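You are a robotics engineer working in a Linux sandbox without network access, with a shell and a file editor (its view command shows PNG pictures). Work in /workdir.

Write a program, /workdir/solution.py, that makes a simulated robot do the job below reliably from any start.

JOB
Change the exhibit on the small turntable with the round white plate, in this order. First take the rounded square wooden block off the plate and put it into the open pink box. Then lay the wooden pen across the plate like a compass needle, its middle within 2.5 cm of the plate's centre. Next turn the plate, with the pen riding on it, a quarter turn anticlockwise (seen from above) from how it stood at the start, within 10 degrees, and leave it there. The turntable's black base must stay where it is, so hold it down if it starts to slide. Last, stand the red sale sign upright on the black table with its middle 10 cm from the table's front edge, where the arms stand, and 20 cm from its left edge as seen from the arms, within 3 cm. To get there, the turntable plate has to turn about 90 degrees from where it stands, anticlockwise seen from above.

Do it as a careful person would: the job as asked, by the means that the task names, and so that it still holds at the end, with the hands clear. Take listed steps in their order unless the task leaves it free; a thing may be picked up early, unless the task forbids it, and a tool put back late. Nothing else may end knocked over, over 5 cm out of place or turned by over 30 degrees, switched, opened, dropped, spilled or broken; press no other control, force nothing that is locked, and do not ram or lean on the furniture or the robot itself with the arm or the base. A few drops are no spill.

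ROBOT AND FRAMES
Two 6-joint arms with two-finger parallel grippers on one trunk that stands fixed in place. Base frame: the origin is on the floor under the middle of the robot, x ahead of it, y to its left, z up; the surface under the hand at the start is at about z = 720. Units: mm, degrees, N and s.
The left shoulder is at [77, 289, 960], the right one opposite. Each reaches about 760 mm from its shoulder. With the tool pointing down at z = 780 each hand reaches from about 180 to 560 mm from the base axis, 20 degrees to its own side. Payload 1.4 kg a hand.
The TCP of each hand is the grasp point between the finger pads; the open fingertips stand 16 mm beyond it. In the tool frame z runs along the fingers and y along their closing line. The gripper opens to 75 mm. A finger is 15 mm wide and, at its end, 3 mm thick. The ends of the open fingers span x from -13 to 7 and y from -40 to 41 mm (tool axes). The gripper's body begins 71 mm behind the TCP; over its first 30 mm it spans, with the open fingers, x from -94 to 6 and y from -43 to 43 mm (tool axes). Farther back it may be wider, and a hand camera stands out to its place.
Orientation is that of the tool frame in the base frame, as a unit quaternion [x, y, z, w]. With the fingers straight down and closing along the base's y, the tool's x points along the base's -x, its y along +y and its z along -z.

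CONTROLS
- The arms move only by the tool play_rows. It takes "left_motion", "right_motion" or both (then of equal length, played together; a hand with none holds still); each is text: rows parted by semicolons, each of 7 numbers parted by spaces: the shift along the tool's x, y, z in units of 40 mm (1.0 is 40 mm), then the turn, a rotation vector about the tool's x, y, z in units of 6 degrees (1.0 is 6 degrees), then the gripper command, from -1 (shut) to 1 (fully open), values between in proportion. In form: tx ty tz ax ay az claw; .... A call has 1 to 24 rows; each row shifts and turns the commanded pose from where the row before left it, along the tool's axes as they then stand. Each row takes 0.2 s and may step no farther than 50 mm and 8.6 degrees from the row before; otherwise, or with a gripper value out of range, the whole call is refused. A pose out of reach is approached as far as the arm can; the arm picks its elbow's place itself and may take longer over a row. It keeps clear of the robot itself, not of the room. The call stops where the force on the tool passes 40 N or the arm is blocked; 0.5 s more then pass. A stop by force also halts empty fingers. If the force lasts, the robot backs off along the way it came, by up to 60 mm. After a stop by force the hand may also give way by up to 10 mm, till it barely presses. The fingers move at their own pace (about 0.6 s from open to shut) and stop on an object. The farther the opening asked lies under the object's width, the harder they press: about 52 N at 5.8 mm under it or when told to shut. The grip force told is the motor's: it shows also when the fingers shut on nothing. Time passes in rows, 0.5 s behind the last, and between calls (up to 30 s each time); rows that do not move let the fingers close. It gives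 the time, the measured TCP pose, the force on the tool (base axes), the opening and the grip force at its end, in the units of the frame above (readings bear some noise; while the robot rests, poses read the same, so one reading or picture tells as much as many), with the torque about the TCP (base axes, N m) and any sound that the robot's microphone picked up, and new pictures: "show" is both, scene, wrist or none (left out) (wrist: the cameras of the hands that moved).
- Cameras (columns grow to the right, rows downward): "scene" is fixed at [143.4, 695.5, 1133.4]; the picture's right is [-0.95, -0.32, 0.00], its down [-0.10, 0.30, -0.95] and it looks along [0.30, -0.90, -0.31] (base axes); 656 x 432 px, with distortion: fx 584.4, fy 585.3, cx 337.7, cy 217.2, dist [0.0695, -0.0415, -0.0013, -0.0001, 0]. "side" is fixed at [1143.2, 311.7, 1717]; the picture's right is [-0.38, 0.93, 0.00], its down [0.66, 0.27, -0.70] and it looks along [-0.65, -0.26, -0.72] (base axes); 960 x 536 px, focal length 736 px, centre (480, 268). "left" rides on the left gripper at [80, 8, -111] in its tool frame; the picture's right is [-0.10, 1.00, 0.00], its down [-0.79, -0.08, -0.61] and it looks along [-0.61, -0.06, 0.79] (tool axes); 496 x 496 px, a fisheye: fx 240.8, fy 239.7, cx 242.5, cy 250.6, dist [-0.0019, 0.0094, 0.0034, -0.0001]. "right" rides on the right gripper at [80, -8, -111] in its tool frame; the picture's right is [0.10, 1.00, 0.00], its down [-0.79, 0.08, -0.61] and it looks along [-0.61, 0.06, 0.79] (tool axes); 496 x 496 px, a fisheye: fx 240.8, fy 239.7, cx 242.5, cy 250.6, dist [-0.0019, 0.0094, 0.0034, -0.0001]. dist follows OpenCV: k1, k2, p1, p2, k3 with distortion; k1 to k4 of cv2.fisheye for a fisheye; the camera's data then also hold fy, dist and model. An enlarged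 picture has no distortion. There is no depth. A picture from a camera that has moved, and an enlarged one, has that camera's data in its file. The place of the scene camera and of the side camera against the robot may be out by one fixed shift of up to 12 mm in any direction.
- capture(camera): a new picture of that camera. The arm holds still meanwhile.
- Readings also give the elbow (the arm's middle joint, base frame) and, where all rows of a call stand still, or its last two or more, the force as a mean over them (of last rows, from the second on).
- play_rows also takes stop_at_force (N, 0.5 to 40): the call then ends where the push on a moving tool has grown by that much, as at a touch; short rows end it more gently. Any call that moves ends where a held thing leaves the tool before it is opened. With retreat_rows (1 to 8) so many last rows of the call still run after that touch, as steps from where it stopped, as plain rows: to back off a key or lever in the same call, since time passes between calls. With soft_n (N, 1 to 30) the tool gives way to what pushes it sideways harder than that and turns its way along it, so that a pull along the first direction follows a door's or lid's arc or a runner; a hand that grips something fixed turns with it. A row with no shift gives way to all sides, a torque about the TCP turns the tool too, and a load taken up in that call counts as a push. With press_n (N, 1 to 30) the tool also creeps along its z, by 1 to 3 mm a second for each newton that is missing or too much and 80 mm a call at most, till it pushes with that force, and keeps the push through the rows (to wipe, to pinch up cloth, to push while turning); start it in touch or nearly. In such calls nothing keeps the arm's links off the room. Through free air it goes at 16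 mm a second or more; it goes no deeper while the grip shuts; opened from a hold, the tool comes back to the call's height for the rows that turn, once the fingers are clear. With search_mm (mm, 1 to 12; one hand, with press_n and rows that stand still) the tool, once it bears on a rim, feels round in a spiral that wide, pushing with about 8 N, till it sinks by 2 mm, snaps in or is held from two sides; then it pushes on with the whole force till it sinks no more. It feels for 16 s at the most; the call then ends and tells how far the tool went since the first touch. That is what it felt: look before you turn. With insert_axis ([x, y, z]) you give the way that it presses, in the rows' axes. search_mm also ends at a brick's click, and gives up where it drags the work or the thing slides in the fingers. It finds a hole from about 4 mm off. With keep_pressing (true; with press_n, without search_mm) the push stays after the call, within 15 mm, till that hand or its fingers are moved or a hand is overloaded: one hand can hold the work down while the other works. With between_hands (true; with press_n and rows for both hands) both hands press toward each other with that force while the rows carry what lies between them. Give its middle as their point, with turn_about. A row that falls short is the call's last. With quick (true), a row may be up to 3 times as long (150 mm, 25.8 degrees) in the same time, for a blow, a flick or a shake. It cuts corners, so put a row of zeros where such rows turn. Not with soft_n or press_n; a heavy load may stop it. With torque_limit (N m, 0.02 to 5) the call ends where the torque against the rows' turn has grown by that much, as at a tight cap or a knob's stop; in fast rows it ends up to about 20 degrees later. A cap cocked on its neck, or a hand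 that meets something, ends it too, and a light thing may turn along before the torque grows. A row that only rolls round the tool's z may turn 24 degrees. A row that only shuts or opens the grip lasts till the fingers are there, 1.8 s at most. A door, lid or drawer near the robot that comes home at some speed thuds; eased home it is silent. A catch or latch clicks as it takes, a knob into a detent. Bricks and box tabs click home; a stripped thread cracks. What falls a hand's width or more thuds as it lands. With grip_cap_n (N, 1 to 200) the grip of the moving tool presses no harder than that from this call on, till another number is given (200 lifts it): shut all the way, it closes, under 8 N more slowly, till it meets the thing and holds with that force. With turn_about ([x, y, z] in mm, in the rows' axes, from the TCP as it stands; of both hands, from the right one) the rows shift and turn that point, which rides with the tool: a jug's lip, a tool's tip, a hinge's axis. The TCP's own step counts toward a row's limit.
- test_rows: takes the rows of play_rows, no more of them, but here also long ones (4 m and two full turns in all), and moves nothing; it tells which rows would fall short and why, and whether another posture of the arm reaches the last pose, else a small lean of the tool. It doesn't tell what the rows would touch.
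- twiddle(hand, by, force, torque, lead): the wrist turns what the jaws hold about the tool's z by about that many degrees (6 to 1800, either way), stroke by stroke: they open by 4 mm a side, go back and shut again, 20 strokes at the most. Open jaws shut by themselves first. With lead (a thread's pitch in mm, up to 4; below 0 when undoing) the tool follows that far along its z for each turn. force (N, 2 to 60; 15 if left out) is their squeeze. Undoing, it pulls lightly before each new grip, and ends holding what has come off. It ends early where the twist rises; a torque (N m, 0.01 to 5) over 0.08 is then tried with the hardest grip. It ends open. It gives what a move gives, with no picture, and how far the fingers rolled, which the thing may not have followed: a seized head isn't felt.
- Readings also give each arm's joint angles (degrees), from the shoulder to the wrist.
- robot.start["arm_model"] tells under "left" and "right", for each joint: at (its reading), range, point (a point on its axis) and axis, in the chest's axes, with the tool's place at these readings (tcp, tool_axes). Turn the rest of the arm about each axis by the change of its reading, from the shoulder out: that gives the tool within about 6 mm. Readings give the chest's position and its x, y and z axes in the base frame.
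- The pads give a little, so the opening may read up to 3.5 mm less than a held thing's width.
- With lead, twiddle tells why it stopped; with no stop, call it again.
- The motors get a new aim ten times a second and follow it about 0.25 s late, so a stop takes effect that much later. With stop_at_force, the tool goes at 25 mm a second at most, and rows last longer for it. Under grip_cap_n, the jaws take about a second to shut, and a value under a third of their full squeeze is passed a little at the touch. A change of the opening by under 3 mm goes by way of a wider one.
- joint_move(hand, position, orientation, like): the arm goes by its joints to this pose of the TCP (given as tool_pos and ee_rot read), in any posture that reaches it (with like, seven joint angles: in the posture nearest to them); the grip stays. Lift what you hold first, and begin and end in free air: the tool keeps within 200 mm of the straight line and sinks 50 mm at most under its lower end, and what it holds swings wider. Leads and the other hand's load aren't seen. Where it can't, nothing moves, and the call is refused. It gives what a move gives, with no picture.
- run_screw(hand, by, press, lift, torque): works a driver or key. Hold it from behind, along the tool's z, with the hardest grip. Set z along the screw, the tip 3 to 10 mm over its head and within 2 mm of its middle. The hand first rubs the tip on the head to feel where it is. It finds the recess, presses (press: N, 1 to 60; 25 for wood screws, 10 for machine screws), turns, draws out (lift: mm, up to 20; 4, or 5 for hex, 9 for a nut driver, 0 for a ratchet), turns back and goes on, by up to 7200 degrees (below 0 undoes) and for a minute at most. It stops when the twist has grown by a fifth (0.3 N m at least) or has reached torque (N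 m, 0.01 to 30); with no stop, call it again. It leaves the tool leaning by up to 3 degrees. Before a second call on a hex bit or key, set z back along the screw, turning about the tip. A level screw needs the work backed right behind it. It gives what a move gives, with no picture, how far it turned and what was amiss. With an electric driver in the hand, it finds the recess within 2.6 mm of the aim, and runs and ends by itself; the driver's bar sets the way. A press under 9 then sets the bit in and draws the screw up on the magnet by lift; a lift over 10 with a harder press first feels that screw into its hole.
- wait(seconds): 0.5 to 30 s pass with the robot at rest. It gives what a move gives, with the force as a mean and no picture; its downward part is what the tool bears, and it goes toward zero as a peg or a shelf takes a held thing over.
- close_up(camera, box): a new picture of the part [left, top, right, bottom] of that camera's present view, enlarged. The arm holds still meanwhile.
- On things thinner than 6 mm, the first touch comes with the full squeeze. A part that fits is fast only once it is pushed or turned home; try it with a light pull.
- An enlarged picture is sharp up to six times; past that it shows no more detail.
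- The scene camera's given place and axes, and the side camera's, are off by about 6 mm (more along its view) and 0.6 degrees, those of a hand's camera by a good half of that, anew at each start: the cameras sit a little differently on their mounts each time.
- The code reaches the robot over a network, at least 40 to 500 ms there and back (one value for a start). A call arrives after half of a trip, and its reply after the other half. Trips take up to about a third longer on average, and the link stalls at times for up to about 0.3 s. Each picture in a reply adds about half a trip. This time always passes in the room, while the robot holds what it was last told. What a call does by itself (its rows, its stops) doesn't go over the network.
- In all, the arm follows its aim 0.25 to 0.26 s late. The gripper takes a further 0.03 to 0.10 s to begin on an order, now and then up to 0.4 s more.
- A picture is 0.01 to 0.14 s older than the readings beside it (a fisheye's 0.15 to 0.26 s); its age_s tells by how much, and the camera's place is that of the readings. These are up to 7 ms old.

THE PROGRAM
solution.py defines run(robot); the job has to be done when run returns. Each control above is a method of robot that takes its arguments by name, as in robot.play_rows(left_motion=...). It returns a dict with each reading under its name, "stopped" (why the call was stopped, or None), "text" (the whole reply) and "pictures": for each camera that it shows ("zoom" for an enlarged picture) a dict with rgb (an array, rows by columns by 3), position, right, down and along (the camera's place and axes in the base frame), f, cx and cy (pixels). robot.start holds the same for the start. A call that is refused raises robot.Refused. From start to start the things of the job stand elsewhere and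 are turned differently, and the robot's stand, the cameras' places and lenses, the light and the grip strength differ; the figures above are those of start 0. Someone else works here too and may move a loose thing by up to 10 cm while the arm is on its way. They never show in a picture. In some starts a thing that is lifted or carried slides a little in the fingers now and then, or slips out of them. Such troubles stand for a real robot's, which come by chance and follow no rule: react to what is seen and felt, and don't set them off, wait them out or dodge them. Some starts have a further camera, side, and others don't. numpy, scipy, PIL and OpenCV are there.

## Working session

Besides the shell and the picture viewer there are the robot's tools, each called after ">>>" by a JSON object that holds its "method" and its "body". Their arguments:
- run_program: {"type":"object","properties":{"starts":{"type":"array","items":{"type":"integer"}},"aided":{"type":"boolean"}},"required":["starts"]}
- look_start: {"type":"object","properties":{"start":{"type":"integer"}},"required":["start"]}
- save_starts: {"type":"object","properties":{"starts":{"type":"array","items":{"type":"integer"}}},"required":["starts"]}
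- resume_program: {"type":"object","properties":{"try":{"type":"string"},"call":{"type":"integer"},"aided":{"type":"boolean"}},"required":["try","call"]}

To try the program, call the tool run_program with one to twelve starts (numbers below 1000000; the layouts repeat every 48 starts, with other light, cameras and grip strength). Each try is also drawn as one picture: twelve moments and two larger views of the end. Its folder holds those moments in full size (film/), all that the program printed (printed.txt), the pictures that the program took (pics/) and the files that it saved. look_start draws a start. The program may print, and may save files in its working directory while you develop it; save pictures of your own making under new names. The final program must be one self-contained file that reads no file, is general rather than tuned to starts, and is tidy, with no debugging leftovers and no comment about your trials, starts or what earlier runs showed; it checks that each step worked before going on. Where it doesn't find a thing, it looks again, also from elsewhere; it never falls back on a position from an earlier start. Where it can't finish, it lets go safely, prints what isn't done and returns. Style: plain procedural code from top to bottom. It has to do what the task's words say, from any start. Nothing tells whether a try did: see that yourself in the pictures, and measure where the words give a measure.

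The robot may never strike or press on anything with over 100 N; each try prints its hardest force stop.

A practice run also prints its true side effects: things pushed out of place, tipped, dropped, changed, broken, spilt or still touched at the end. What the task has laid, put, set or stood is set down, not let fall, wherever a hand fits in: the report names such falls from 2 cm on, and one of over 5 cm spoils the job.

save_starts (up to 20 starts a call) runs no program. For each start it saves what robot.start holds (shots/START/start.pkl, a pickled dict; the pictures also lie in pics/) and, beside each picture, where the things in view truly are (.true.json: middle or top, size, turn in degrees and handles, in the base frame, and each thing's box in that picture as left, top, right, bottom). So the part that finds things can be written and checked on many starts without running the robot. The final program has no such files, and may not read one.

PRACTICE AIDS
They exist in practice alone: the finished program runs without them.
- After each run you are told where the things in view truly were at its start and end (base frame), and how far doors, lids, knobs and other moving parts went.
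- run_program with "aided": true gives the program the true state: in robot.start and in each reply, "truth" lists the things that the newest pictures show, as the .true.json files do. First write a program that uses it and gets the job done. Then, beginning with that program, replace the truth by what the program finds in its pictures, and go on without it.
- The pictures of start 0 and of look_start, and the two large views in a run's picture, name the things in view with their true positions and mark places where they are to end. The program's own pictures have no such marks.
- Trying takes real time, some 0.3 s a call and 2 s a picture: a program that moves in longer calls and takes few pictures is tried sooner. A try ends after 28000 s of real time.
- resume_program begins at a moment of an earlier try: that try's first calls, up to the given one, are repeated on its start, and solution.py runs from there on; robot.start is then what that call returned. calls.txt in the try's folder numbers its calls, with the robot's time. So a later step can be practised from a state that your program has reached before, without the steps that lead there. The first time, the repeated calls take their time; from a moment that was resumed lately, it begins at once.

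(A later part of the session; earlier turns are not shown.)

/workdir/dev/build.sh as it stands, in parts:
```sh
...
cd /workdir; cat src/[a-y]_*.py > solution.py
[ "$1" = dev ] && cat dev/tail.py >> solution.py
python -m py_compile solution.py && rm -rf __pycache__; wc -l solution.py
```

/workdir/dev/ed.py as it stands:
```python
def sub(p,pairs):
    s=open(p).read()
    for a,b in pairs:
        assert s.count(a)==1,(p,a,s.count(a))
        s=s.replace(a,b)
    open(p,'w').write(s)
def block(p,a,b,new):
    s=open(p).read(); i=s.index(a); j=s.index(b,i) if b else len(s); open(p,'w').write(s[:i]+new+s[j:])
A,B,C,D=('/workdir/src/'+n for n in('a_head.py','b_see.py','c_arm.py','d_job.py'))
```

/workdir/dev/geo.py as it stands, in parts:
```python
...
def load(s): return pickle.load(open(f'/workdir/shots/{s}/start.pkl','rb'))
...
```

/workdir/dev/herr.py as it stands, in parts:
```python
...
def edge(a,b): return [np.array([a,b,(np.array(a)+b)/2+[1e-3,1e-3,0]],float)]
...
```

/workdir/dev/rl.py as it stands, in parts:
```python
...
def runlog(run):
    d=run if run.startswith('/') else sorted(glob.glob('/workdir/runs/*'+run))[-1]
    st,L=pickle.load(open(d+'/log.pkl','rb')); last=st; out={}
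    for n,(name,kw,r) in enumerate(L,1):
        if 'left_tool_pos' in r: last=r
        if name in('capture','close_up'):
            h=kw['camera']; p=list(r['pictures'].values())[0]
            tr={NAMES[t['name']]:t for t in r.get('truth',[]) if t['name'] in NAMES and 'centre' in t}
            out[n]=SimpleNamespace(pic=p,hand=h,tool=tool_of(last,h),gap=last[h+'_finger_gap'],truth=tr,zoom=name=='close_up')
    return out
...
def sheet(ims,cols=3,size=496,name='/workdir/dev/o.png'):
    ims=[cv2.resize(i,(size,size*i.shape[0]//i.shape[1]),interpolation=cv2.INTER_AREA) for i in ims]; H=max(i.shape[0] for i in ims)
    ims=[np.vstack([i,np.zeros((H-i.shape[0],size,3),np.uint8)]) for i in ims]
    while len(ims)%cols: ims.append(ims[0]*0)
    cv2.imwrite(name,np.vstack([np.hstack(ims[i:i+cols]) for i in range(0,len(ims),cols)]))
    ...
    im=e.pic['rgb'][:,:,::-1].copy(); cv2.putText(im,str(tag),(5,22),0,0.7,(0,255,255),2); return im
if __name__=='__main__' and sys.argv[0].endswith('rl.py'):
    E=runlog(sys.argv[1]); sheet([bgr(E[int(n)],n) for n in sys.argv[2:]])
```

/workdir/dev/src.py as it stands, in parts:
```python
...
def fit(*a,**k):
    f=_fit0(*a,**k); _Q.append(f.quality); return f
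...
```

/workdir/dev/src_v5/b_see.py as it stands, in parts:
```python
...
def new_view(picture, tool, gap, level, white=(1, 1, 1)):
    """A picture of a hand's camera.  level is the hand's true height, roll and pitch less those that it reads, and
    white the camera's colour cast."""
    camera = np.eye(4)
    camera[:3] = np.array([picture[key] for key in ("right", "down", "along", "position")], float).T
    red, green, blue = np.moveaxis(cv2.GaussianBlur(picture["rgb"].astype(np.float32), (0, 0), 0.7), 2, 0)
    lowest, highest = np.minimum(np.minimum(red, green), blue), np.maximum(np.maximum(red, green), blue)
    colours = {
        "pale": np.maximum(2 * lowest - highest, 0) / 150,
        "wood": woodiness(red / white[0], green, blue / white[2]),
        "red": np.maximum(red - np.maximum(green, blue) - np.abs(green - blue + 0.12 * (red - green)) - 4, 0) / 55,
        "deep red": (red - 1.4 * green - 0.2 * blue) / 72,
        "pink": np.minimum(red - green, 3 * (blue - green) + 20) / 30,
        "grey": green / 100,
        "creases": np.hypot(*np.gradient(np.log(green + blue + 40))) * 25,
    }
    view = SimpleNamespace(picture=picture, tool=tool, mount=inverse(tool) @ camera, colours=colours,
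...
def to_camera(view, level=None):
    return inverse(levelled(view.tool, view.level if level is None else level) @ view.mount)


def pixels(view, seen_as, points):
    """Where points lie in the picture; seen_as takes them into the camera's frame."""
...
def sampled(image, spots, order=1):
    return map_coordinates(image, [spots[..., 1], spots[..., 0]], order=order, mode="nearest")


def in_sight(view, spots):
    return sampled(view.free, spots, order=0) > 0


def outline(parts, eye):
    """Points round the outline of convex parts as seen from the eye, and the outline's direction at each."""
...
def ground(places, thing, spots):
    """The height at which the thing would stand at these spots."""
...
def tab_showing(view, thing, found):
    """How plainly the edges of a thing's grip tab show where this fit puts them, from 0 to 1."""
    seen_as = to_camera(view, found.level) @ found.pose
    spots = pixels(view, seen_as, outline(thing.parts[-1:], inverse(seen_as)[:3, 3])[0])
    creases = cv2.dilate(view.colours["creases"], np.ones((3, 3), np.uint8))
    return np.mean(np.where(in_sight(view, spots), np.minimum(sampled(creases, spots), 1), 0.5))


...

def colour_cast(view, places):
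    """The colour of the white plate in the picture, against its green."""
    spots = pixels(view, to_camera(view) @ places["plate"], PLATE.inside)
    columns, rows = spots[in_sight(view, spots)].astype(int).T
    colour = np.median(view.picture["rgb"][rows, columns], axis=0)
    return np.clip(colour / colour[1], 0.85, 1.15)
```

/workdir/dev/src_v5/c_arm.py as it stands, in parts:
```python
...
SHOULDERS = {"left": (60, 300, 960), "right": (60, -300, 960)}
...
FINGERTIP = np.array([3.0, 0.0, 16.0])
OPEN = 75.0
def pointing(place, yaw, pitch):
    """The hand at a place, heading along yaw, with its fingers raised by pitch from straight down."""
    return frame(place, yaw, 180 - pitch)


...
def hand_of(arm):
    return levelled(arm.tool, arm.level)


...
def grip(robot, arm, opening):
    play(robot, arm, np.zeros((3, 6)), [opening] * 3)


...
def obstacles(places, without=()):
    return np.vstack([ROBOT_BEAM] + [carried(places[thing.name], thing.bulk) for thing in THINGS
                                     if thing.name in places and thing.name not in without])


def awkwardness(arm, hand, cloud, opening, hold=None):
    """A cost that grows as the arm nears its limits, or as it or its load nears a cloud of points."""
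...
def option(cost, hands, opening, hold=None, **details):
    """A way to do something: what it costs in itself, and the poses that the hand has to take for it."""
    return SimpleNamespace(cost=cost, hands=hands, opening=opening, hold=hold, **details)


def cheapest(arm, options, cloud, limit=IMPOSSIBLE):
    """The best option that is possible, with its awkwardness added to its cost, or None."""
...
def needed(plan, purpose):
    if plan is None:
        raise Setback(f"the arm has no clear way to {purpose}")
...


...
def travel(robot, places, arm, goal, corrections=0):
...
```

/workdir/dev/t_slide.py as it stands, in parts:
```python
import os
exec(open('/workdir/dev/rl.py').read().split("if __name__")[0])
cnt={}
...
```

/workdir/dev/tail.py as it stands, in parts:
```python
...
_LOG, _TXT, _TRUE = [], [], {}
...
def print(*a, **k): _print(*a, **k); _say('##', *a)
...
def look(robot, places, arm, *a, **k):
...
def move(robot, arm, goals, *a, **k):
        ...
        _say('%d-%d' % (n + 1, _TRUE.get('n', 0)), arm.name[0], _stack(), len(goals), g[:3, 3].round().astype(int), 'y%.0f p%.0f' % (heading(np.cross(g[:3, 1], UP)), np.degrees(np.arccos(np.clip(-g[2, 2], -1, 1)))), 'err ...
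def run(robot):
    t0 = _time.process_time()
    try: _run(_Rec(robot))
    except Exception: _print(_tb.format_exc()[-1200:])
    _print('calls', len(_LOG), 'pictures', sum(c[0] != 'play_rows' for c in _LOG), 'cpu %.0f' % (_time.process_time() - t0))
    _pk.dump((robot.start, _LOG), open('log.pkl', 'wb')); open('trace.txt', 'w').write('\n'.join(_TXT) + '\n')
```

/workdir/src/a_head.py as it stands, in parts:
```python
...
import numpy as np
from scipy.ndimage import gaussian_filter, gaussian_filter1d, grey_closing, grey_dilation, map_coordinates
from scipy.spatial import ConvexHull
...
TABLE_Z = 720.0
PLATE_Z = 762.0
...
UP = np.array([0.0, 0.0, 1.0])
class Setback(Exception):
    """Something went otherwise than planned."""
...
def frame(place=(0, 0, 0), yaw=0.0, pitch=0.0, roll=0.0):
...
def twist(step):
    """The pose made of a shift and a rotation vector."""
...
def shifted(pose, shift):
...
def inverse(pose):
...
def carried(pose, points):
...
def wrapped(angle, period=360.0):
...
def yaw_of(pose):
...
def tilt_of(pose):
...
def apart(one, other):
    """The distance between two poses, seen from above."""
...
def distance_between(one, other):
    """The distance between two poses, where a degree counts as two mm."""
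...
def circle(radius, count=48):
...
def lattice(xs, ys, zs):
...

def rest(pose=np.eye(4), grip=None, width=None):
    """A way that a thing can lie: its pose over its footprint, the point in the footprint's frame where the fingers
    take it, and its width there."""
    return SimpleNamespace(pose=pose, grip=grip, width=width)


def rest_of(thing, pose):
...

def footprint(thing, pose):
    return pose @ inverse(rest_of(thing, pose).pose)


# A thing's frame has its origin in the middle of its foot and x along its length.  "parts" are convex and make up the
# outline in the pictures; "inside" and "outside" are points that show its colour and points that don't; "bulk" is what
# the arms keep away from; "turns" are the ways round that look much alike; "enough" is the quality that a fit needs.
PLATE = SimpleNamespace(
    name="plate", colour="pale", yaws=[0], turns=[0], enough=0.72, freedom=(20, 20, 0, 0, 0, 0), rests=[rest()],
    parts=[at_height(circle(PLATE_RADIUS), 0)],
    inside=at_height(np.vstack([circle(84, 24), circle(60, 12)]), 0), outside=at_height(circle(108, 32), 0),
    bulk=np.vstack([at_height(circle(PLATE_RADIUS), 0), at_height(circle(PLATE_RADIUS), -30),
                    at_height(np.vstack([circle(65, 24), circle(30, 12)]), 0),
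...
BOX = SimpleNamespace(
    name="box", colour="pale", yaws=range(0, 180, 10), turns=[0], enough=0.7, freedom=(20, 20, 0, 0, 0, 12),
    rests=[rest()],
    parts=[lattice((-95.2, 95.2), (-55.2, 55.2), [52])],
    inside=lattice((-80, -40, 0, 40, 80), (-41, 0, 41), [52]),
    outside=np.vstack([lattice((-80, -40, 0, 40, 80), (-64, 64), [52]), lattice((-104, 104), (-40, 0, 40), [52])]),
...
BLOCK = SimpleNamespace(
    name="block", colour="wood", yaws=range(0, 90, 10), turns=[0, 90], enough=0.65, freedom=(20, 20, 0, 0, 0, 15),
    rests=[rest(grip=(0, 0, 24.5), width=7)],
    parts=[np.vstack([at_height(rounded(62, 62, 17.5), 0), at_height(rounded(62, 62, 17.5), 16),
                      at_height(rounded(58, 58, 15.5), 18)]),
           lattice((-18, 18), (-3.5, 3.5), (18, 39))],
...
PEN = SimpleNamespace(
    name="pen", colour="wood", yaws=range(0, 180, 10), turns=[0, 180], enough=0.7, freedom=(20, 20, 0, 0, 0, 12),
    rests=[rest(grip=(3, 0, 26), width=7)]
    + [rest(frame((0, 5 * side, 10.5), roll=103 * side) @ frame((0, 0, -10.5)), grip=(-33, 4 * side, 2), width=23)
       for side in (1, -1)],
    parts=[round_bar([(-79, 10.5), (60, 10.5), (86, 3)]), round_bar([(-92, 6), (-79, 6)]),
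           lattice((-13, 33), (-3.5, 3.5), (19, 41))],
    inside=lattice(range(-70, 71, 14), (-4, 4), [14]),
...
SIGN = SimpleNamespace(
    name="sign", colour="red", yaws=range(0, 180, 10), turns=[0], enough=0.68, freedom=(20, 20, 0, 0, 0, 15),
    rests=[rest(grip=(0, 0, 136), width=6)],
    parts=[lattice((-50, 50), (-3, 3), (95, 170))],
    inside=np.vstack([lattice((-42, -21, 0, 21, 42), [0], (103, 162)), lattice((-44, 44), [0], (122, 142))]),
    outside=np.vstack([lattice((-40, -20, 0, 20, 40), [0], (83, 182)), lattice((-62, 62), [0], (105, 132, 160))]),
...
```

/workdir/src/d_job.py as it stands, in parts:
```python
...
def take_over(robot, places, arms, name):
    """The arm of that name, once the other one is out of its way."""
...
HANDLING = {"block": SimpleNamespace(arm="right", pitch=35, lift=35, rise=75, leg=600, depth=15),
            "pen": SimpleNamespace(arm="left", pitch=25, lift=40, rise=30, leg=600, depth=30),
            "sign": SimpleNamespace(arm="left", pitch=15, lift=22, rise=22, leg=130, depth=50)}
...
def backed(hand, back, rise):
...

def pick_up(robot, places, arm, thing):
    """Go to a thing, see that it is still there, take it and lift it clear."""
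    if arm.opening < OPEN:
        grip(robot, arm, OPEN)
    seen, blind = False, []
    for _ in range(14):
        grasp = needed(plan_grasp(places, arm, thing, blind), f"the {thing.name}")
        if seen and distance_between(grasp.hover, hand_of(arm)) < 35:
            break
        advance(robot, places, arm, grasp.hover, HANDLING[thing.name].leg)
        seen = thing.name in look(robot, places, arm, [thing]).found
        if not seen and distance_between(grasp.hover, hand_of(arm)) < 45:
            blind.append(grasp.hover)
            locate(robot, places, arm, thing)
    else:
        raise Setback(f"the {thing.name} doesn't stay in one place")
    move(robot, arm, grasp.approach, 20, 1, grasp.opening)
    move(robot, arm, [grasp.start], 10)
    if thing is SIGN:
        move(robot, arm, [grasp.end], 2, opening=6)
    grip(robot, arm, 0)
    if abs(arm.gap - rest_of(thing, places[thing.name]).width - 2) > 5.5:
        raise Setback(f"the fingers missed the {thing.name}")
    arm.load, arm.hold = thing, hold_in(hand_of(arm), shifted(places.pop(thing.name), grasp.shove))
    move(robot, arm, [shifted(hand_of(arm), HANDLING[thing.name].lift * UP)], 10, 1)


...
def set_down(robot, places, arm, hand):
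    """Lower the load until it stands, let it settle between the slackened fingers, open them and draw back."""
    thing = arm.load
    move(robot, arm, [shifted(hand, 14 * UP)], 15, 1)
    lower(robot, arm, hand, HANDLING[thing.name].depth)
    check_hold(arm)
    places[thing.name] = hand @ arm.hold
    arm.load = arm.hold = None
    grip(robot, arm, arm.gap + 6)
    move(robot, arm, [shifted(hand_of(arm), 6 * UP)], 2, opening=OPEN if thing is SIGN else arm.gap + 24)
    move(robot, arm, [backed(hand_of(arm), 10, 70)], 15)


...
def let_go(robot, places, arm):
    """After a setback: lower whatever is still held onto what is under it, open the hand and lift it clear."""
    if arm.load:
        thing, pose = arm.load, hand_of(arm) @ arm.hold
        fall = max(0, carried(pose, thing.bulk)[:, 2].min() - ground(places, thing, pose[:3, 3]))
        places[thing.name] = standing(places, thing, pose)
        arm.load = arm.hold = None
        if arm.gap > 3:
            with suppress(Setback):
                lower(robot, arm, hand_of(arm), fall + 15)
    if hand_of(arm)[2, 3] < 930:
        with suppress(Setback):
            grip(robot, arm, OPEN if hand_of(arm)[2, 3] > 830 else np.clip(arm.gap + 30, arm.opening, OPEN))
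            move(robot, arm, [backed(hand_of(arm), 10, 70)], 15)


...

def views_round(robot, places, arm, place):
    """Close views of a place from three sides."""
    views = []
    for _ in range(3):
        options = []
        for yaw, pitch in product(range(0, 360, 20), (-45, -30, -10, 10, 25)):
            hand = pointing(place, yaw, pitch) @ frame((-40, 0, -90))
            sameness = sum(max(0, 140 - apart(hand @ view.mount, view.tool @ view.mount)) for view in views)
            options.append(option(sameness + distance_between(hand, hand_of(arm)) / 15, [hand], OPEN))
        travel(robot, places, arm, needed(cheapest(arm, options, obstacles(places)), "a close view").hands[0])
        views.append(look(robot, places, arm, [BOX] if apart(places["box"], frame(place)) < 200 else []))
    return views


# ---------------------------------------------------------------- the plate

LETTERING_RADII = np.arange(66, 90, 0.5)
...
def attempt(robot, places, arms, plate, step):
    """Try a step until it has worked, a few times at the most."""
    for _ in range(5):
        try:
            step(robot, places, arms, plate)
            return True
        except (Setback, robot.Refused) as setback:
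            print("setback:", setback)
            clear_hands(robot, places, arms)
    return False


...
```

```bash
cd /workdir; python3 - <<'EOF'
exec(open('dev/ed.py').read())
sub(B,[('''def colour_cast(view, places):''','''def wood_at(views, points):
    """How far all the views show wood at these points, from 0 to 1."""
    spots = [pixels(view, to_camera(view), points) for view in views]
    return np.min([np.clip(sampled(view.colours["wood"], at), 0, 1) for view, at in zip(views, spots)], axis=0)


def middle_of_wood(views, place):
    """The middle of the biggest piece of wood near a place, or None."""
    grid = np.stack(np.meshgrid(*(np.arange(-132.0, 133, 4) + place[:2, None]), np.arange(2, 90, 4) + TABLE_Z), axis=-1)
    pieces = label(wood_at(views, grid) > 0.8)[0]
    sizes = np.bincount(pieces.ravel(), minlength=2)[1:]
    return grid[pieces == 1 + np.argmax(sizes)].mean(axis=0) if sizes.max() > 300 else None


def fit_to_all(views, thing, pose, leeway):
    """Fit a thing's outline to one view after the other, free to shift and to turn any way."""
    quality = 0.0
    for view in views:
        found = fit(view, thing, pose, np.repeat([leeway, 2 * leeway], 3), np.linspace(leeway + 2, 3, 3))
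        pose, quality = found.pose, quality + found.quality / len(views)
    return SimpleNamespace(pose=pose, quality=quality)


def tumbled_pose(views, thing, middle):
    """The best fit of a thing that may lie any way round about this middle."""
    core = np.vstack(thing.parts[:1]).mean(axis=0)
    turns = Rotation.random(3000, random_state=0)
    scores = wood_at(views, middle + 0.9 * (thing.bulk - core) @ turns.inv().as_matrix()).mean(axis=1)
    poses = []
    while len(poses) < 60 and scores.max() > 0:
        turn = turns[np.argmax(scores)]
        poses.append(twist(np.r_[middle, turn.as_rotvec(degrees=True)]) @ frame(-core))
        scores[np.degrees((turns * turn.inv()).magnitude()) < 35] = 0
    for leeway, count in (12, 20), (7, 8), (4, 8), (3, 8):
        found = sorted((fit_to_all(views, thing, pose, leeway) for pose in poses), key=lambda one: -one.quality)
        poses = [one.pose for one in found[:count]]
    return found


def colour_cast(view, places):''')])
sub(A,[('from scipy.ndimage import gaussian_filter, gaussian_filter1d, grey_closing, grey_dilation, map_coordinates','from scipy.ndimage import gaussian_filter, gaussian_filter1d, grey_closing, grey_dilation, label, map_coordinates')])
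EOF
cat > dev/t_tum.py <<'EOF'
import time,os
exec(open('/workdir/dev/rl.py').read().split("if __name__")[0])
from multiprocessing import Pool
def one(d):
    V,places,place,arm,name,tr=pickle.load(open(d+'/study.pkl','rb')); thing=BLOCK if name=='block' else PEN
    t0=time.process_time(); m=middle_of_wood(V,place); t=tr.get(name); o=d[-12:]+' TRUE %s y%s t%s'%(t['centre'],t['yaw'],t['tilt']) if t else d
    if m is None: return o+' NO WOOD',[]
    F=tumbled_pose(V,thing,m); o+=' mid %s cpu %.0f\n'%(m.round(),time.process_time()-t0)
    seen=[]
    for f in F:
        k=(round(tilt_of(f.pose)/15),round(wrapped(yaw_of(f.pose),180)/30))
        if k in seen: continue
        seen.append(k)
        if len(seen)<4: o+='   q%.2f z%.0f y%.0f t%.0f |'%(f.quality,carried(f.pose,(0,0,20))[2],yaw_of(f.pose),tilt_of(f.pose))
    ims=[]
    for v in V:
        im=v.picture['rgb'][:,:,::-1].copy(); s=to_camera(v)@F[0].pose; P=pixels(v,s,outline(thing.parts,inverse(s)[:3,3])[0]); c=P.mean(0); R=70 if thing is BLOCK else 130
        im=cv2.resize(cv2.getRectSubPix(im,(2*R,2*R),tuple(map(float,c))),None,fx=2,fy=2)
        for p in P: cv2.circle(im,tuple(((p-c+R)*2).astype(int).tolist()),1,(0,255,0),-1)
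        cv2.putText(im,d[-3:],(3,20),0,0.7,(0,255,255),2); ims.append(im)
    return o,ims
if __name__=='__main__':
    D=[d for p in sys.argv[1:] for d in sorted(glob.glob('/workdir/runs/'+p+'*')) if os.path.exists(d+'/study.pkl')]
    R=Pool(min(8,os.cpu_count())).map(one,D); print('\n'.join(r[0] for r in R)); sheet([i for r in R for i in r[1]],cols=9,size=176)
EOF
cat dev/src.py; nproc; OMP_NUM_THREADS=1 python3 dev/t_tum.py 026
```

```text
import glob,sys
sys.path.insert(0,'/workdir/dev')
CODE=''.join(open(f).read() for f in sorted(glob.glob('/workdir/src/[a-y]_*.py')))
exec(compile(CODE,'/workdir/dev/all.py','exec'))
open('/workdir/dev/all.py','w').write(CODE)
np.set_printoptions(precision=1,suppress=True,linewidth=200)
def tool_of(r,h):
    T=np.eye(4); T[:3,:3]=Rotation.from_quat(r[h+'_ee_rot']).as_matrix(); T[:3,3]=r[h+'_tool_pos']; return T
def paint(im,view,thing,f,col=(0,255,0)):
    s=to_camera(view,f.level)@f.pose; P,_=outline(thing.parts,inverse(s)[:3,3])
    for u in pixels(view,s,P): cv2.circle(im,tuple(int(round(float(a))) for a in np.clip(u,-9,3000)),0,col,-1)
_fit0,_spot0,_Q=fit,spot,[]
def fit(*a,**k):
    f=_fit0(*a,**k); _Q.append(f.quality); return f
def spot(v,p,t):
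    _Q.clear(); ok=_spot0(v,p,t); v.quality=max(_Q+[0]); return ok
2
026_start142 TRUE [422.0, -126.0, 751.0] y68.0 t90 NO WOOD
026_start143 TRUE [290.0, -344.0, 750.0] y49.0 t122 NO WOOD
026_start144 TRUE [319.0, -132.0, 739.0] y-49.0 t0 mid [ 318. -130.  739.] cpu 2
   q0.96 z738 y129 t4 |   q0.94 z714 y-141 t176 |   q0.92 z714 y-51 t176 |
026_start145 TRUE [376.0, -246.0, 738.0] y69.0 t143 mid [ 383. -251.  751.] cpu 2
   q0.65 z739 y-113 t138 |   q0.60 z737 y157 t148 |
026_start146 TRUE [342.0, -202.0, 791.0] y-110.0 t0 mid [ 345. -192.  766.] cpu 2
   q0.95 z789 y69 t3 |
026_start147 TRUE [396.0, -226.0, 739.0] y-114.0 t0 mid [ 393. -227.  736.] cpu 2
   q0.96 z712 y158 t179 |   q0.94 z712 y68 t179 |   q0.92 z735 y-22 t1 |
026_start148 TRUE [281.0, -341.0, 743.0] y58.0 t180 mid [ 289. -340.  760.] cpu 2
   q0.69 z738 y150 t178 |   q0.69 z738 y60 t178 |   q0.68 z762 y-31 t2 |
026_start149 TRUE [348.0, -283.0, 743.0] y-171.0 t0 mid [ 350. -286.  735.] cpu 2
   q0.94 z716 y-172 t176 |   q0.94 z739 y-172 t2 |
026_start150 TRUE [382.0, -222.0, 739.0] y-139.0 t0 mid [ 385. -220.  737.] cpu 2
   q0.85 z736 y-140 t1 |   q0.82 z712 y-49 t176 |
026_start151 TRUE [356.0, -142.0, 746.0] y33.0 t122 mid [ 353. -145.  759.] cpu 2
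   q0.82 z744 y32 t120 |   q0.82 z744 y-59 t120 |   q0.76 z756 y-148 t60 |
026_start152 TRUE [448.0, -65.0, 782.0] y-131.0 t0 mid [443. -64. 760.] cpu 2
   q0.93 z755 y-43 t174 |   q0.91 z755 y-133 t174 |   q0.91 z779 y-133 t5 |
026_start153 TRUE [350.0, -124.0, 739.0] y-101.0 t0 mid [ 348. -119.  741.] cpu 2
   q0.68 z715 y167 t174 |   q0.67 z738 y-105 t9 |   q0.66 z738 y75 t7 |
```

View /workdir/dev/o.png

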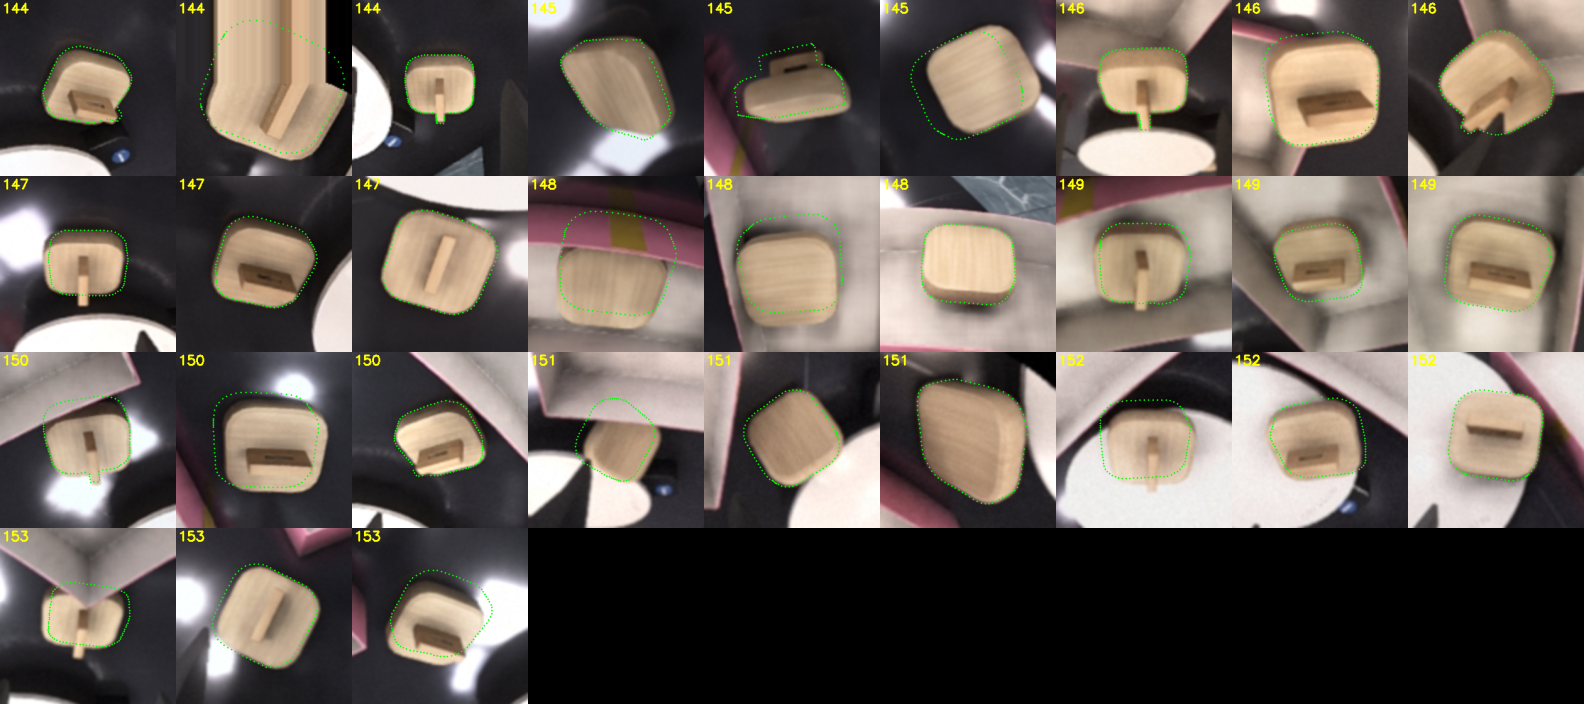

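```bash
cd /workdir; cat > dev/t_sv.py <<'EOF'
exec(open('/workdir/dev/rl.py').read().split("if __name__")[0])
ims=[]
for r in sys.argv[1:]:
    V,places,place,arm,name,tr=pickle.load(open(sorted(glob.glob('/workdir/runs/*'+r))[-1]+'/study.pkl','rb')); print(r,place,tr[name]['centre'])
    for v in V:
        im=v.picture['rgb'][:,:,::-1].copy(); p=pixels(v,to_camera(v),tr[name]['centre']); cv2.circle(im,tuple(p.astype(int).tolist()),3,(0,255,0),-1); cv2.putText(im,r,(3,30),0,1,(0,255,255),2); ims.append(im)
sheet(ims,cols=6,size=260,name='/workdir/dev/o2.png')
EOF
python3 dev/t_sv.py 142 143 145 153
```

```text
142 [ 387.1 -160.2  744. ] [422.0, -126.0, 751.0]
143 [ 306.4 -351.6  744. ] [290.0, -344.0, 750.0]
145 [ 399.  -217.1  740. ] [376.0, -246.0, 738.0]
153 [ 340.6 -172.1  740. ] [350.0, -124.0, 739.0]
```

View /workdir/dev/o2.png

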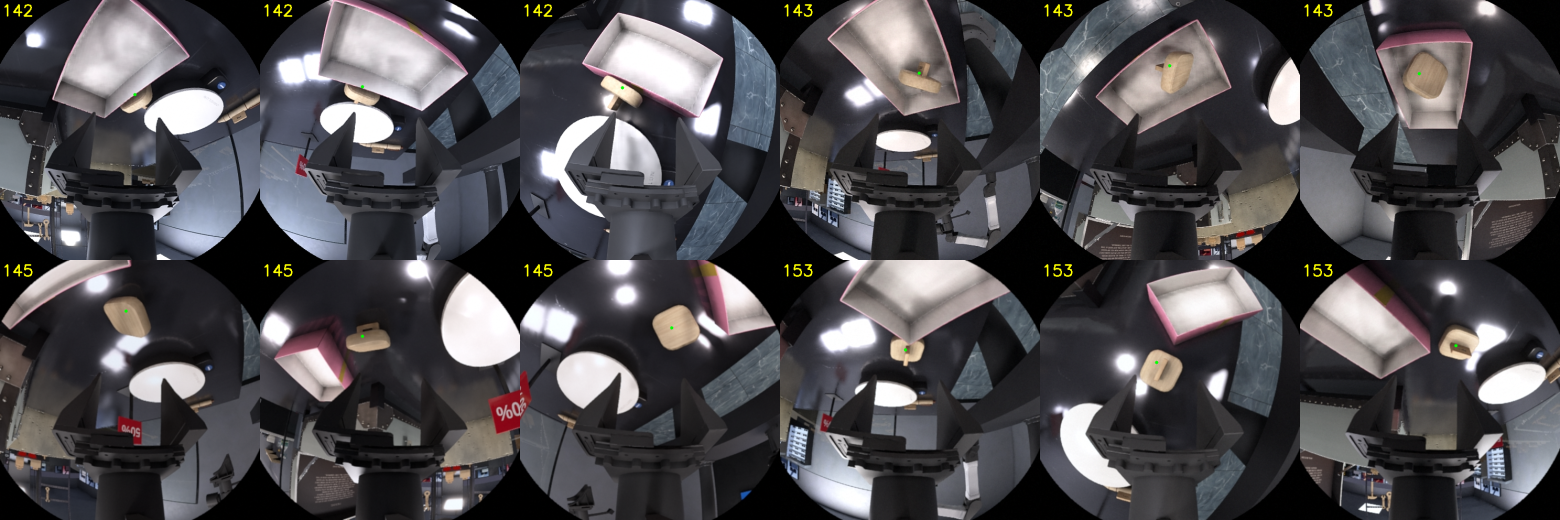

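```bash
cd /workdir; python3 - <<'EOF'
exec(open('dev/ed.py').read())
block(B,'def wood_at(views','def colour_cast','''def middle_of_wood(view, place):
    """The middle of the biggest patch of wood round a place, taken at the place's height, or None."""
    grid = place + lattice(range(-130, 131, 2), range(-130, 131, 2), [0]).reshape(131, 131, 3)
    spots = pixels(view, to_camera(view), grid)
    patches = label((sampled(view.colours["wood"], spots) > 0.6) & in_sight(view, spots))[0]
    sizes = np.bincount(patches.ravel(), minlength=2)[1:]
    return grid[patches == 1 + np.argmax(sizes)].mean(axis=0) if sizes.max() > 150 else None


def clearance(places, thing, pose):
    """How high a thing's lowest point is over the ground."""
    return carried(pose, np.vstack(thing.parts))[:, 2].min() - ground(places, thing, pose[:3, 3])


def fit_to_all(views, places, thing, poses, leeway):
    """Fit a thing to one view after the other.  They share how it is turned, but each has its own place for it, since
    the hand's errors change with its pose.  A tab counts where it should show, and no part may be in the table."""
    fitted, quality = [], 0.0
    for view, pose in zip(views, poses):
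        start = np.c_[(fitted or poses)[-1][:, :3], pose[:, 3]]
        found = fit(view, thing, start, (15, 15, 15, leeway, leeway, leeway), np.linspace(3 + leeway / 2, 3, 3))
        fitted.append(found.pose)
        quality += found.quality - np.clip((TABLE_Z - 8 - lowest(thing, found.pose)) / 40, 0, 0.3)
        if inverse(to_camera(view) @ found.pose)[2, 3] > 60:
            quality += 0.4 * (tab_showing(view, thing, found) - 0.5)
    return SimpleNamespace(poses=fitted, quality=quality / len(views))


def fit_any_way(views, places, thing, middles):
    """The best fit of a thing that may lean or lie any way round, from its middle in each view."""
    to_foot = frame(-thing.parts[0].mean(axis=0))
    guesses = [[frame(middle, yaw, *lean) @ to_foot for middle in middles]
               for yaw in range(0, 360, 20) for lean in thing.leans]
    for leeway, count in (20, 50), (10, 25), (4, 25), (2, 25):
        found = sorted((fit_to_all(views, places, thing, poses, leeway) for poses in guesses), key=lambda one: -one.quality)
        guesses = [one.poses for one in found[:count]]
    return found


''')
block(B,'def clearance(','def fit_to_all','')
sub(A,[('''def footprint(thing, pose):
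    return pose @ inverse(rest_of(thing, pose).pose)
''','''def footprint(thing, pose):
    return pose @ inverse(rest_of(thing, pose).pose)


def lowest(thing, pose):
    return carried(pose, np.vstack([*thing.parts, thing.bulk]))[:, 2].min()
'''),
('''    rests=[rest(grip=(0, 0, 24.5), width=7)],
''','''    rests=[rest(grip=(0, 0, 24.5), width=7)],
    leans=[(0, 0), (0, 45), (45, 0), (35, 35), (-35, 35), (0, 90), (90, 0), (0, 143), (122, 0), (0, 180)],
'''),
('''       for side in (1, -1)],
''','''       for side in (1, -1)],
    leans=list(product((-25, 0, 25), (-103, 0, 103))),
''')])
sub(B,[('''    lowest, highest = np.minimum(np.minimum(red, green), blue), np.maximum(np.maximum(red, green), blue)''','''    least, most = np.minimum(np.minimum(red, green), blue), np.maximum(np.maximum(red, green), blue)'''),('2 * lowest - highest','2 * least - most')])
s=open('dev/t_tum.py').read()
s=s.replace("m=middle_of_wood(V,place);","M=[middle_of_wood(v,np.r_[place[:2],750]) for v in V];").replace("if m is None: return o+' NO WOOD',[]","if any(m is None for m in M): return o+' NO WOOD '+str(M),[]")
s=s.replace("F=tumbled_pose(V,thing,m); o+=' mid %s cpu %.0f\\n'%(m.round(),time.process_time()-t0)","F=fit_any_way(V,places,thing,M); o+=' cpu %.0f'%(time.process_time()-t0)\n    for f in F: f.pose=f.poses[-1]")
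s=s.replace("for v in V:\n        im","for v,pp in zip(V,F[0].poses):\n        im").replace("@F[0].pose;","@pp;").replace("'   q%.2f z%.0f y%.0f t%.0f |'%(f.quality,carried(f.pose,(0,0,20))[2],","' | q%.2f z%s y%.0f t%.0f'%(f.quality,'/'.join('%.0f'%(carried(p,(0,0,20))[2]-700) for p in f.poses),")
open('dev/t_tum.py','w').write(s)
EOF
OMP_NUM_THREADS=1 python3 dev/t_tum.py 026
```

```text
026_start142 TRUE [422.0, -126.0, 751.0] y68.0 t90 cpu 6 | q0.57 z48/49/44 y-24 t90 | q0.55 z55/52/53 y157 t50 | q0.53 z52/52/53 y54 t51
026_start143 TRUE [290.0, -344.0, 750.0] y49.0 t122 cpu 6 | q0.93 z45/42/44 y47 t121 | q0.81 z44/42/44 y-44 t121
026_start144 TRUE [319.0, -132.0, 739.0] y-49.0 t0 cpu 6 | q1.14 z36/37/37 y-51 t2
026_start145 TRUE [376.0, -246.0, 738.0] y69.0 t143 cpu 6 | q0.94 z35/32/39 y67 t143 | q0.79 z54/49/58 y-23 t38 | q0.78 z55/49/58 y-113 t38
026_start146 TRUE [342.0, -202.0, 791.0] y-110.0 t0 cpu 6 | q0.79 z92/88/59 y-111 t2 | q0.69 z68/64/44 y158 t178
026_start147 TRUE [396.0, -226.0, 739.0] y-114.0 t0 cpu 6 | q1.16 z36/35/36 y-113 t1 | q1.02 z37/36/37 y-23 t1
026_start148 TRUE [281.0, -341.0, 743.0] y58.0 t180 cpu 6 | q0.89 z39/38/39 y-30 t178 | q0.88 z39/38/39 y60 t178
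026_start149 TRUE [348.0, -283.0, 743.0] y-171.0 t0 cpu 6 | q1.12 z39/38/40 y8 t1
026_start150 TRUE [382.0, -222.0, 739.0] y-139.0 t0 cpu 6 | q1.06 z36/36/36 y40 t1
026_start151 TRUE [356.0, -142.0, 746.0] y33.0 t122 cpu 6 | q0.86 z55/56/55 y32 t60 | q0.83 z43/44/43 y-148 t121 | q0.83 z42/44/43 y121 t121
026_start152 TRUE [448.0, -65.0, 782.0] y-131.0 t0 cpu 6 | q1.09 z79/79/79 y47 t4
026_start153 TRUE [350.0, -124.0, 739.0] y-101.0 t0 cpu 6 | q1.09 z40/34/34 y-103 t1 | q0.95 z40/35/34 y167 t1
```

```bash
cd /workdir; python3 - <<'EOF'
exec(open('dev/ed.py').read())
block(B,'def middle_of_wood','def colour_cast','''def middle_of_wood(view, place):
    """The middle of the chief patch of wood round a place, taken at the place's height, or None."""
    offsets = lattice(range(-130, 131, 2), range(-130, 131, 2), [0]).reshape(131, 131, 3)
    spots = pixels(view, to_camera(view), place + offsets)
    patches = label((sampled(view.colours["wood"], spots) > 0.6) & in_sight(view, spots))[0]
    nearness = np.exp(-(offsets ** 2).sum(axis=-1) / 110 ** 2)
    sizes = np.bincount(patches.ravel(), nearness.ravel(), minlength=2)[1:]
    return place + offsets[patches == 1 + np.argmax(sizes)].mean(axis=0) if sizes.max() > 80 else None


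def fit_to_all(views, thing, poses, leeway):
    """Fit a thing to one view after the other.  They share how it is turned, but each has its own place for it, since
    the hand's errors change with its pose.  The tab counts where it should show, and no part may be in the table."""
    fitted, qualities = [], []
    for view, pose in zip(views, poses):
        start = np.c_[(fitted or poses)[-1][:, :3], pose[:, 3]]
        found = fit(view, thing, start, (15, 15, 15, leeway, leeway, leeway), np.linspace(3 + leeway / 2, 3, 3))
        found.quality -= np.clip((TABLE_Z - 8 - lowest(thing, found.pose)) / 40, 0, 0.3)
        if inverse(to_camera(view) @ found.pose)[2, 3] > 60:
            found.quality += 0.5 * (tab_showing(view, thing, found) - 0.7)
        fitted.append(found.pose)
        qualities.append(found.quality)
    return SimpleNamespace(poses=fitted, pose=fitted[np.argmax(qualities)], quality=np.mean(qualities))


def fit_any_way(views, thing, middles):
    """The best fit of a thing that may lean or lie any way round, from its middle in each view."""
    to_foot = frame(-thing.parts[0].mean(axis=0))
    guesses = [[frame(middle, yaw, *lean) @ to_foot for middle in middles]
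               for yaw in range(0, 360, 20) for lean in thing.leans]
    for leeway, count in (20, 50), (14, 25), (5, 25), (2, 1):
        found = sorted((fit_to_all(views, thing, poses, leeway) for poses in guesses), key=lambda one: -one.quality)
        guesses = [one.poses for one in found[:count]]
    return found[0]


''')
sub(A,[('''def rest(pose=np.eye(4), grip=None, width=None):
    """A way that a thing can lie: its pose over its footprint, the point in the footprint's frame where the fingers
    take it, and its width there."""
    return SimpleNamespace(pose=pose, grip=grip, width=width)
''','''def rest(pose=np.eye(4), grip=None, width=None, beyond=0):
    """A way that a thing can lie: its pose over its footprint, the point in the footprint's frame where the fingers
    take it, its width there, and how far their tips go beyond that point."""
    return SimpleNamespace(pose=pose, grip=grip, width=width, beyond=beyond)
'''),
('''(0, 143), (122, 0), (0, 180)],
''','''(0, 143), (122, 0), (0, 180)],
    stopovers=[rest(frame(pitch=tilt) @ frame((0, 0, -9), spin), grip=(0, 0, 0), width=62, beyond=8)
               for tilt in (0, 25, 40, 55, 90, 122) for spin in range(0, 360, 90)],
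'''),
('''(-103, 0, 103))),
''','''(-103, 0, 103))), stopovers=[],
'''),
('''"enough" is the quality that a fit needs.
''','''"enough" is the quality that a fit needs.
# "leans" are the pitches and rolls that a fall may leave it in, and "stopovers" ways to put it down on its way upright.
''')])
block(D,'def views_round','# ---------------------------------------------------------------- the plate\n','''TABLE_TOP = lattice(range(200, 640, 12), range(-500, 340, 12), [TABLE_Z])


def viewpoint_on(places, arm, place, views):
    """A pose for a close view of a place: the first from straight above, the others from sides not yet taken, and none
    across the box's wall or the plate's edge."""
    edges = obstacles(places, without=["block", "pen"])
    options = []
    for yaw, pitch in product(range(0, 360, 20), (-45, -30, -10, 10, 25)):
        hand = pointing(place, yaw, pitch) @ frame((-40, 0, -90))
        eye = carried(hand, (80, 0, -111))
        cost = distance_between(hand, hand_of(arm)) / 20 + (0 if views else 3 * abs(pitch + 10))
        cost += sum(max(0, 130 - apart(frame(eye), view.tool @ view.mount)) for view in views)
        in_the_way = np.linalg.norm(edges[edges[:, 2] > 755, None] - np.linspace(place, eye, 20), axis=-1) < 35
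        options.append(option(cost + 8 * in_the_way.any(axis=1).sum(), [hand], OPEN))
    return needed(cheapest(arm, options, obstacles(places)), "a close view").hands[0]


def study(robot, places, arm, thing):
    """Make out from several sides how a thing lies, round where it was last known.  Tells whether it could."""
    place, views, middles = places[thing.name][:3, 3], [], []
    for _ in range(4):
        place = np.r_[place[:2], ground(places, thing, place) + 22]
        travel(robot, places, arm, viewpoint_on(places, arm, place, views))
        view = look(robot, places, arm, [BOX] if thing is BLOCK else [])
        place = middle_of_wood(view, place)
        if place is None:
            break
        views.append(view)
        middles.append(place)
    found = fit_any_way(views, thing, middles) if len(views) > 1 else None
    if not found or found.quality < 0.5:
        return False
    places[thing.name] = found.pose
    return True


def at_rest(places, thing):
    """Whether a thing lies on the ground in one of its usual ways."""
    pose = footprint(thing, places[thing.name])
    return tilt_of(pose) < (12 if thing is BLOCK else 8) and abs(pose[2, 3] - ground(places, thing, pose[:3, 3])) < 15


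def plan_righting(places, arm, thing):
    """The best way to pinch a thing as it lies and to put it on the plate, as near upright as the hand can."""
    cloud = np.vstack([obstacles(places, without=[thing.name]), TABLE_TOP])
    options = []
    for lie, side, pitch in product(thing.rests + thing.stopovers, (0, 180), range(-45, 66, 10)):
        hand = pointing(lie.grip, side, pitch) @ frame(lie.beyond * UP - FINGERTIP)
        hold = inverse(hand) @ lie.pose
        start, opening = places[thing.name] @ inverse(hold), min(lie.width + 31, OPEN)
        cost = (tilt_of(lie.pose) if thing is BLOCK else 0) + tilt_of(start @ frame(pitch=180)) / 2 + abs(pitch - 20) / 5
        grasp = start[2, 2] < -0.6 and cheapest(arm, [option(cost, [start, backed(start, 60, 0)], opening)], cloud)
        for yaw in range(0, 360, 20) if grasp else []:
            end = frame(places["plate"][:3, 3] - lowest(thing, lie.pose) * UP, yaw) @ hand
            options.append(option(grasp.cost + distance_between(start, end) / 30, [shifted(end, 14 * UP)], opening,
                                  grasp=hold, width=lie.width, end=end))
    return cheapest(arm, options, cloud)


def set_to_rights(robot, places, arms, thing):
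    """See how a thing lies after a setback.  As long as it leans, hangs on an edge or is upside down, take it and put
    it on the plate nearer upright."""
    arm = take_over(robot, places, arms, HANDLING[thing.name].arm)
    grip(robot, arm, OPEN)
    for _ in range(4):
        if not study(robot, places, arm, thing) or at_rest(places, thing):
            return
        plan = needed(plan_righting(places, arm, thing), f"the fallen {thing.name}")
        travel(robot, places, arm, backed(places[thing.name] @ inverse(plan.grasp), 60, 15), 1)
        found = fit(look(robot, places, arm), thing, places[thing.name], (15, 15, 8, 4, 4, 4), (20, 14, 10, 7, 5, 3))
        places[thing.name], hand = found.pose, found.pose @ inverse(plan.grasp)
        if found.quality < 0.4:
            continue
        move(robot, arm, [backed(hand, 45, 0)], 10, 1, plan.opening)
        move(robot, arm, [hand], 8)
        shut_on(robot, arm, thing, plan.width)
        arm.load, arm.hold = thing, inverse(hand_of(arm)) @ places.pop(thing.name)
        move(robot, arm, [shifted(hand_of(arm), 60 * UP)], 10, 1)
        travel(robot, places, arm, shifted(plan.end, 35 * UP))
        look(robot, places, arm)
        set_down(robot, places, arm, shifted(plan.end, (PLATE_Z - lowest(thing, plan.end @ arm.hold)) * UP))
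    raise Setback(f"the {thing.name} doesn't come upright")


''')
sub(D,[('''    grip(robot, arm, 0)
    if abs(arm.gap - rest_of(thing, places[thing.name]).width - 2) > 5.5:
        raise Setback(f"the fingers missed the {thing.name}")
''','''    shut_on(robot, arm, thing, rest_of(thing, places[thing.name]).width)
'''),
('''def pick_up(robot''','''def shut_on(robot, arm, thing, width):
    grip(robot, arm, 0)
    if abs(arm.gap - width - 2) > 5.5:
        raise Setback(f"the fingers missed the {thing.name}")


def pick_up(robot'''),
('''    grip(robot, arm, arm.gap + 6)
''','''    grip(robot, arm, min(arm.gap + 6, OPEN))
'''),
('OPEN if thing is SIGN else arm.gap + 24)','OPEN if thing is SIGN else min(arm.gap + 24, OPEN))'),
('''carried(pose, thing.bulk)[:, 2].min() - ground''','''lowest(thing, pose) - ground'''),
('''    for _ in range(5):
        try:
            step(''','''    thing = {box_the_block: BLOCK, lay_the_pen: PEN, turn_the_plate: PEN, check_the_exhibit: PEN}.get(step)
    for earlier_tries in range(6):
        try:
            if earlier_tries and thing and thing.name in places:
                set_to_rights(robot, places, arms, thing)
            step('''),
('''a few times at the most."""''','''a few times at the most.  After a setback its thing may have tumbled."""'''),
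])
s=open('dev/tail.py').read()
s=s.replace("def run(robot):","""_faw, _study, _pr = fit_any_way, study, plan_righting
def fit_any_way(views, thing, middles):
    f = _faw(views, thing, middles); t = _TRUE.get('now', {}).get(thing.name); c = carried(f.pose, (0, 0, 20))
    _TRUE['k'] = _TRUE.get('k', 0) + 1; _pk.dump((views, middles, thing.name, t), open('study%d.pkl' % _TRUE['k'], 'wb'))
    print('study q%.2f' % f.quality, c.round(), 'y%.0f t%.0f' % (yaw_of(f.pose), tilt_of(f.pose)), 'TRUE', t and (t['centre'], t['yaw'], t['tilt'])); return f
def plan_righting(places, arm, thing):
    p = _pr(places, arm, thing)
    if p: print('  plan cost %.0f width %d grasp lean %.0f, release tilt %.0f lean %.0f' % (p.cost, p.width, 180 - tilt_of(places[thing.name] @ inverse(p.grasp)), tilt_of(p.end @ p.grasp), 180 - tilt_of(p.end)))
    return p
def run(robot):""")
open('dev/tail.py','w').write(s)
s=open('dev/t_tum.py').read()
s=s.replace("F=fit_any_way(V,places,thing,M)","F=[fit_any_way(V,thing,M)]").replace("    for f in F: f.pose=f.poses[-1]\n","")
s=s.replace("    ims=[]\n","""    places[name]=F[0].pose; a=SimpleNamespace(name=arm,shoulder=np.array(SHOULDERS[arm],float),load=None); t0=time.process_time()
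    if not at_rest(places,thing):
        p=plan_righting(places,a,thing); o+=' NO PLAN' if not p else ' plan %.0f w%d lean %.0f -> tilt %.0f lean %.0f cpu %.0f'%(p.cost,p.width,180-tilt_of(F[0].pose@inverse(p.grasp)),tilt_of(p.end@p.grasp),180-tilt_of(p.end),time.process_time()-t0)
    ims=[]
""")
open('dev/t_tum.py','w').write(s)
EOF
OMP_NUM_THREADS=1 python3 dev/t_tum.py 026 | cut -c10-
```

```text
142 TRUE [422.0, -126.0, 751.0] y68.0 t90 cpu 5 | q0.56 z48/50/45 y-20 t90 NO PLAN
143 TRUE [290.0, -344.0, 750.0] y49.0 t122 cpu 5 | q0.93 z45/42/44 y47 t121 plan 134 w62 lean 21 -> tilt 55 lean 45 cpu 0
144 TRUE [319.0, -132.0, 739.0] y-49.0 t0 cpu 5 | q1.08 z36/37/37 y-51 t2
145 TRUE [376.0, -246.0, 738.0] y69.0 t143 cpu 5 | q0.94 z35/32/39 y67 t143 plan 166 w62 lean 8 -> tilt 90 lean 45 cpu 0
146 TRUE [342.0, -202.0, 791.0] y-110.0 t0 cpu 5 | q0.70 z92/88/63 y-111 t2 plan 24 w62 lean 5 -> tilt 0 lean 5 cpu 1
147 TRUE [396.0, -226.0, 739.0] y-114.0 t0 cpu 5 | q1.10 z36/35/36 y-113 t1
148 TRUE [281.0, -341.0, 743.0] y58.0 t180 cpu 5 | q0.89 z39/38/39 y150 t177 plan 179 w62 lean 1 -> tilt 122 lean 55 cpu 0
149 TRUE [348.0, -283.0, 743.0] y-171.0 t0 cpu 5 | q1.06 z39/38/40 y8 t0
150 TRUE [382.0, -222.0, 739.0] y-139.0 t0 cpu 5 | q1.00 z36/36/36 y40 t1
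151 TRUE [356.0, -142.0, 746.0] y33.0 t122 cpu 5 | q0.83 z42/44/43 y121 t121 plan 202 w62 lean 24 -> tilt 90 lean 55 cpu 0
152 TRUE [448.0, -65.0, 782.0] y-131.0 t0 cpu 5 | q1.03 z79/79/79 y-133 t4
153 TRUE [350.0, -124.0, 739.0] y-101.0 t0 cpu 5 | q1.03 z40/34/34 y-102 t2
```

```bash
cd /workdir; cat > dev/t_x.py <<'EOF'
exec(open('/workdir/dev/rl.py').read().split("if __name__")[0])
V,places,place,arm,name,tr=pickle.load(open('/workdir/runs/026_start142/study.pkl','rb')); thing=BLOCK
M=[middle_of_wood(v,np.r_[place[:2],750]) for v in V]; f=fit_any_way(V,thing,M)
for p in f.poses: print(carried(p,(0,0,9)),p[:3,2].round(2), 'box', carried(inverse(places['box']),carried(p,(0,0,9))))
print(places['box'][:3,3],places['plate'][:3,3]); places['block']=f.pose
a=SimpleNamespace(name=arm,shoulder=np.array(SHOULDERS[arm],float),load=None)
R=[]
for lie, side, pitch in product(thing.stopovers[:4], (0, 180), range(-85, 86, 10)):
    hand = pointing(lie.grip, side, pitch) @ frame(lie.beyond * UP - FINGERTIP); hold = inverse(hand) @ lie.pose; start=f.pose@inverse(hold)
    if start[2,2]<-0.6: R.append((round(awkwardness(a,start,np.array([[0,0,0.]]),75)),round(awkwardness(a,start,TABLE_TOP,75)),round(awkwardness(a,start,carried(places['box'],BOX.bulk),75)),round(awkwardness(a,start,carried(places['plate'],PLATE.bulk),75)),side,pitch,round(180-tilt_of(start))))
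print(sorted(R))
EOF
python3 dev/t_x.py
```

```text
[ 422.6 -126.1  747.6] [ 0.3  0.9 -0. ] box [-22.8 -63.6  27.6]
[ 421.5 -125.   749.9] [ 0.3  0.9 -0. ] box [-21.5 -64.6  29.9]
[ 423.2 -120.4  744.7] [ 0.3  0.9 -0. ] box [-22.2 -69.4  24.7]
[ 388.  -184.2  720. ] [420.   16.7 762. ]
[(0, 46, 41, 175, 0, 75, 16), (0, 46, 41, 175, 180, 75, 16), (0, 47, 37, 149, 0, 85, 7), (0, 47, 37, 149, 180, 85, 7), (0, 47, 50, 197, 0, 65, 26), (0, 47, 50, 197, 180, 65, 26), (567, 567, 567, 567, 0, -85, 7), (567, 567, 567, 567, 180, -85, 7), (701, 701, 701, 701, 0, 55, 36), (701, 701, 701, 701, 180, 55, 36), (774, 774, 774, 774, 0, -75, 16), (774, 774, 774, 774, 180, -75, 16), (1046, 1046, 1046, 1046, 0, -65, 26), (1046, 1046, 1046, 1046, 180, -65, 26), (1393, 1393, 1393, 1393, 0, -55, 36), (1393, 1393, 1393, 1393, 180, -55, 36), (1820, 1820, 1820, 1820, 0, -45, 45), (1820, 1820, 1820, 1820, 180, -45, 45), (1856, 1856, 1856, 1856, 0, 45, 45), (1856, 1856, 1856, 1856, 180, 45, 45)]
```

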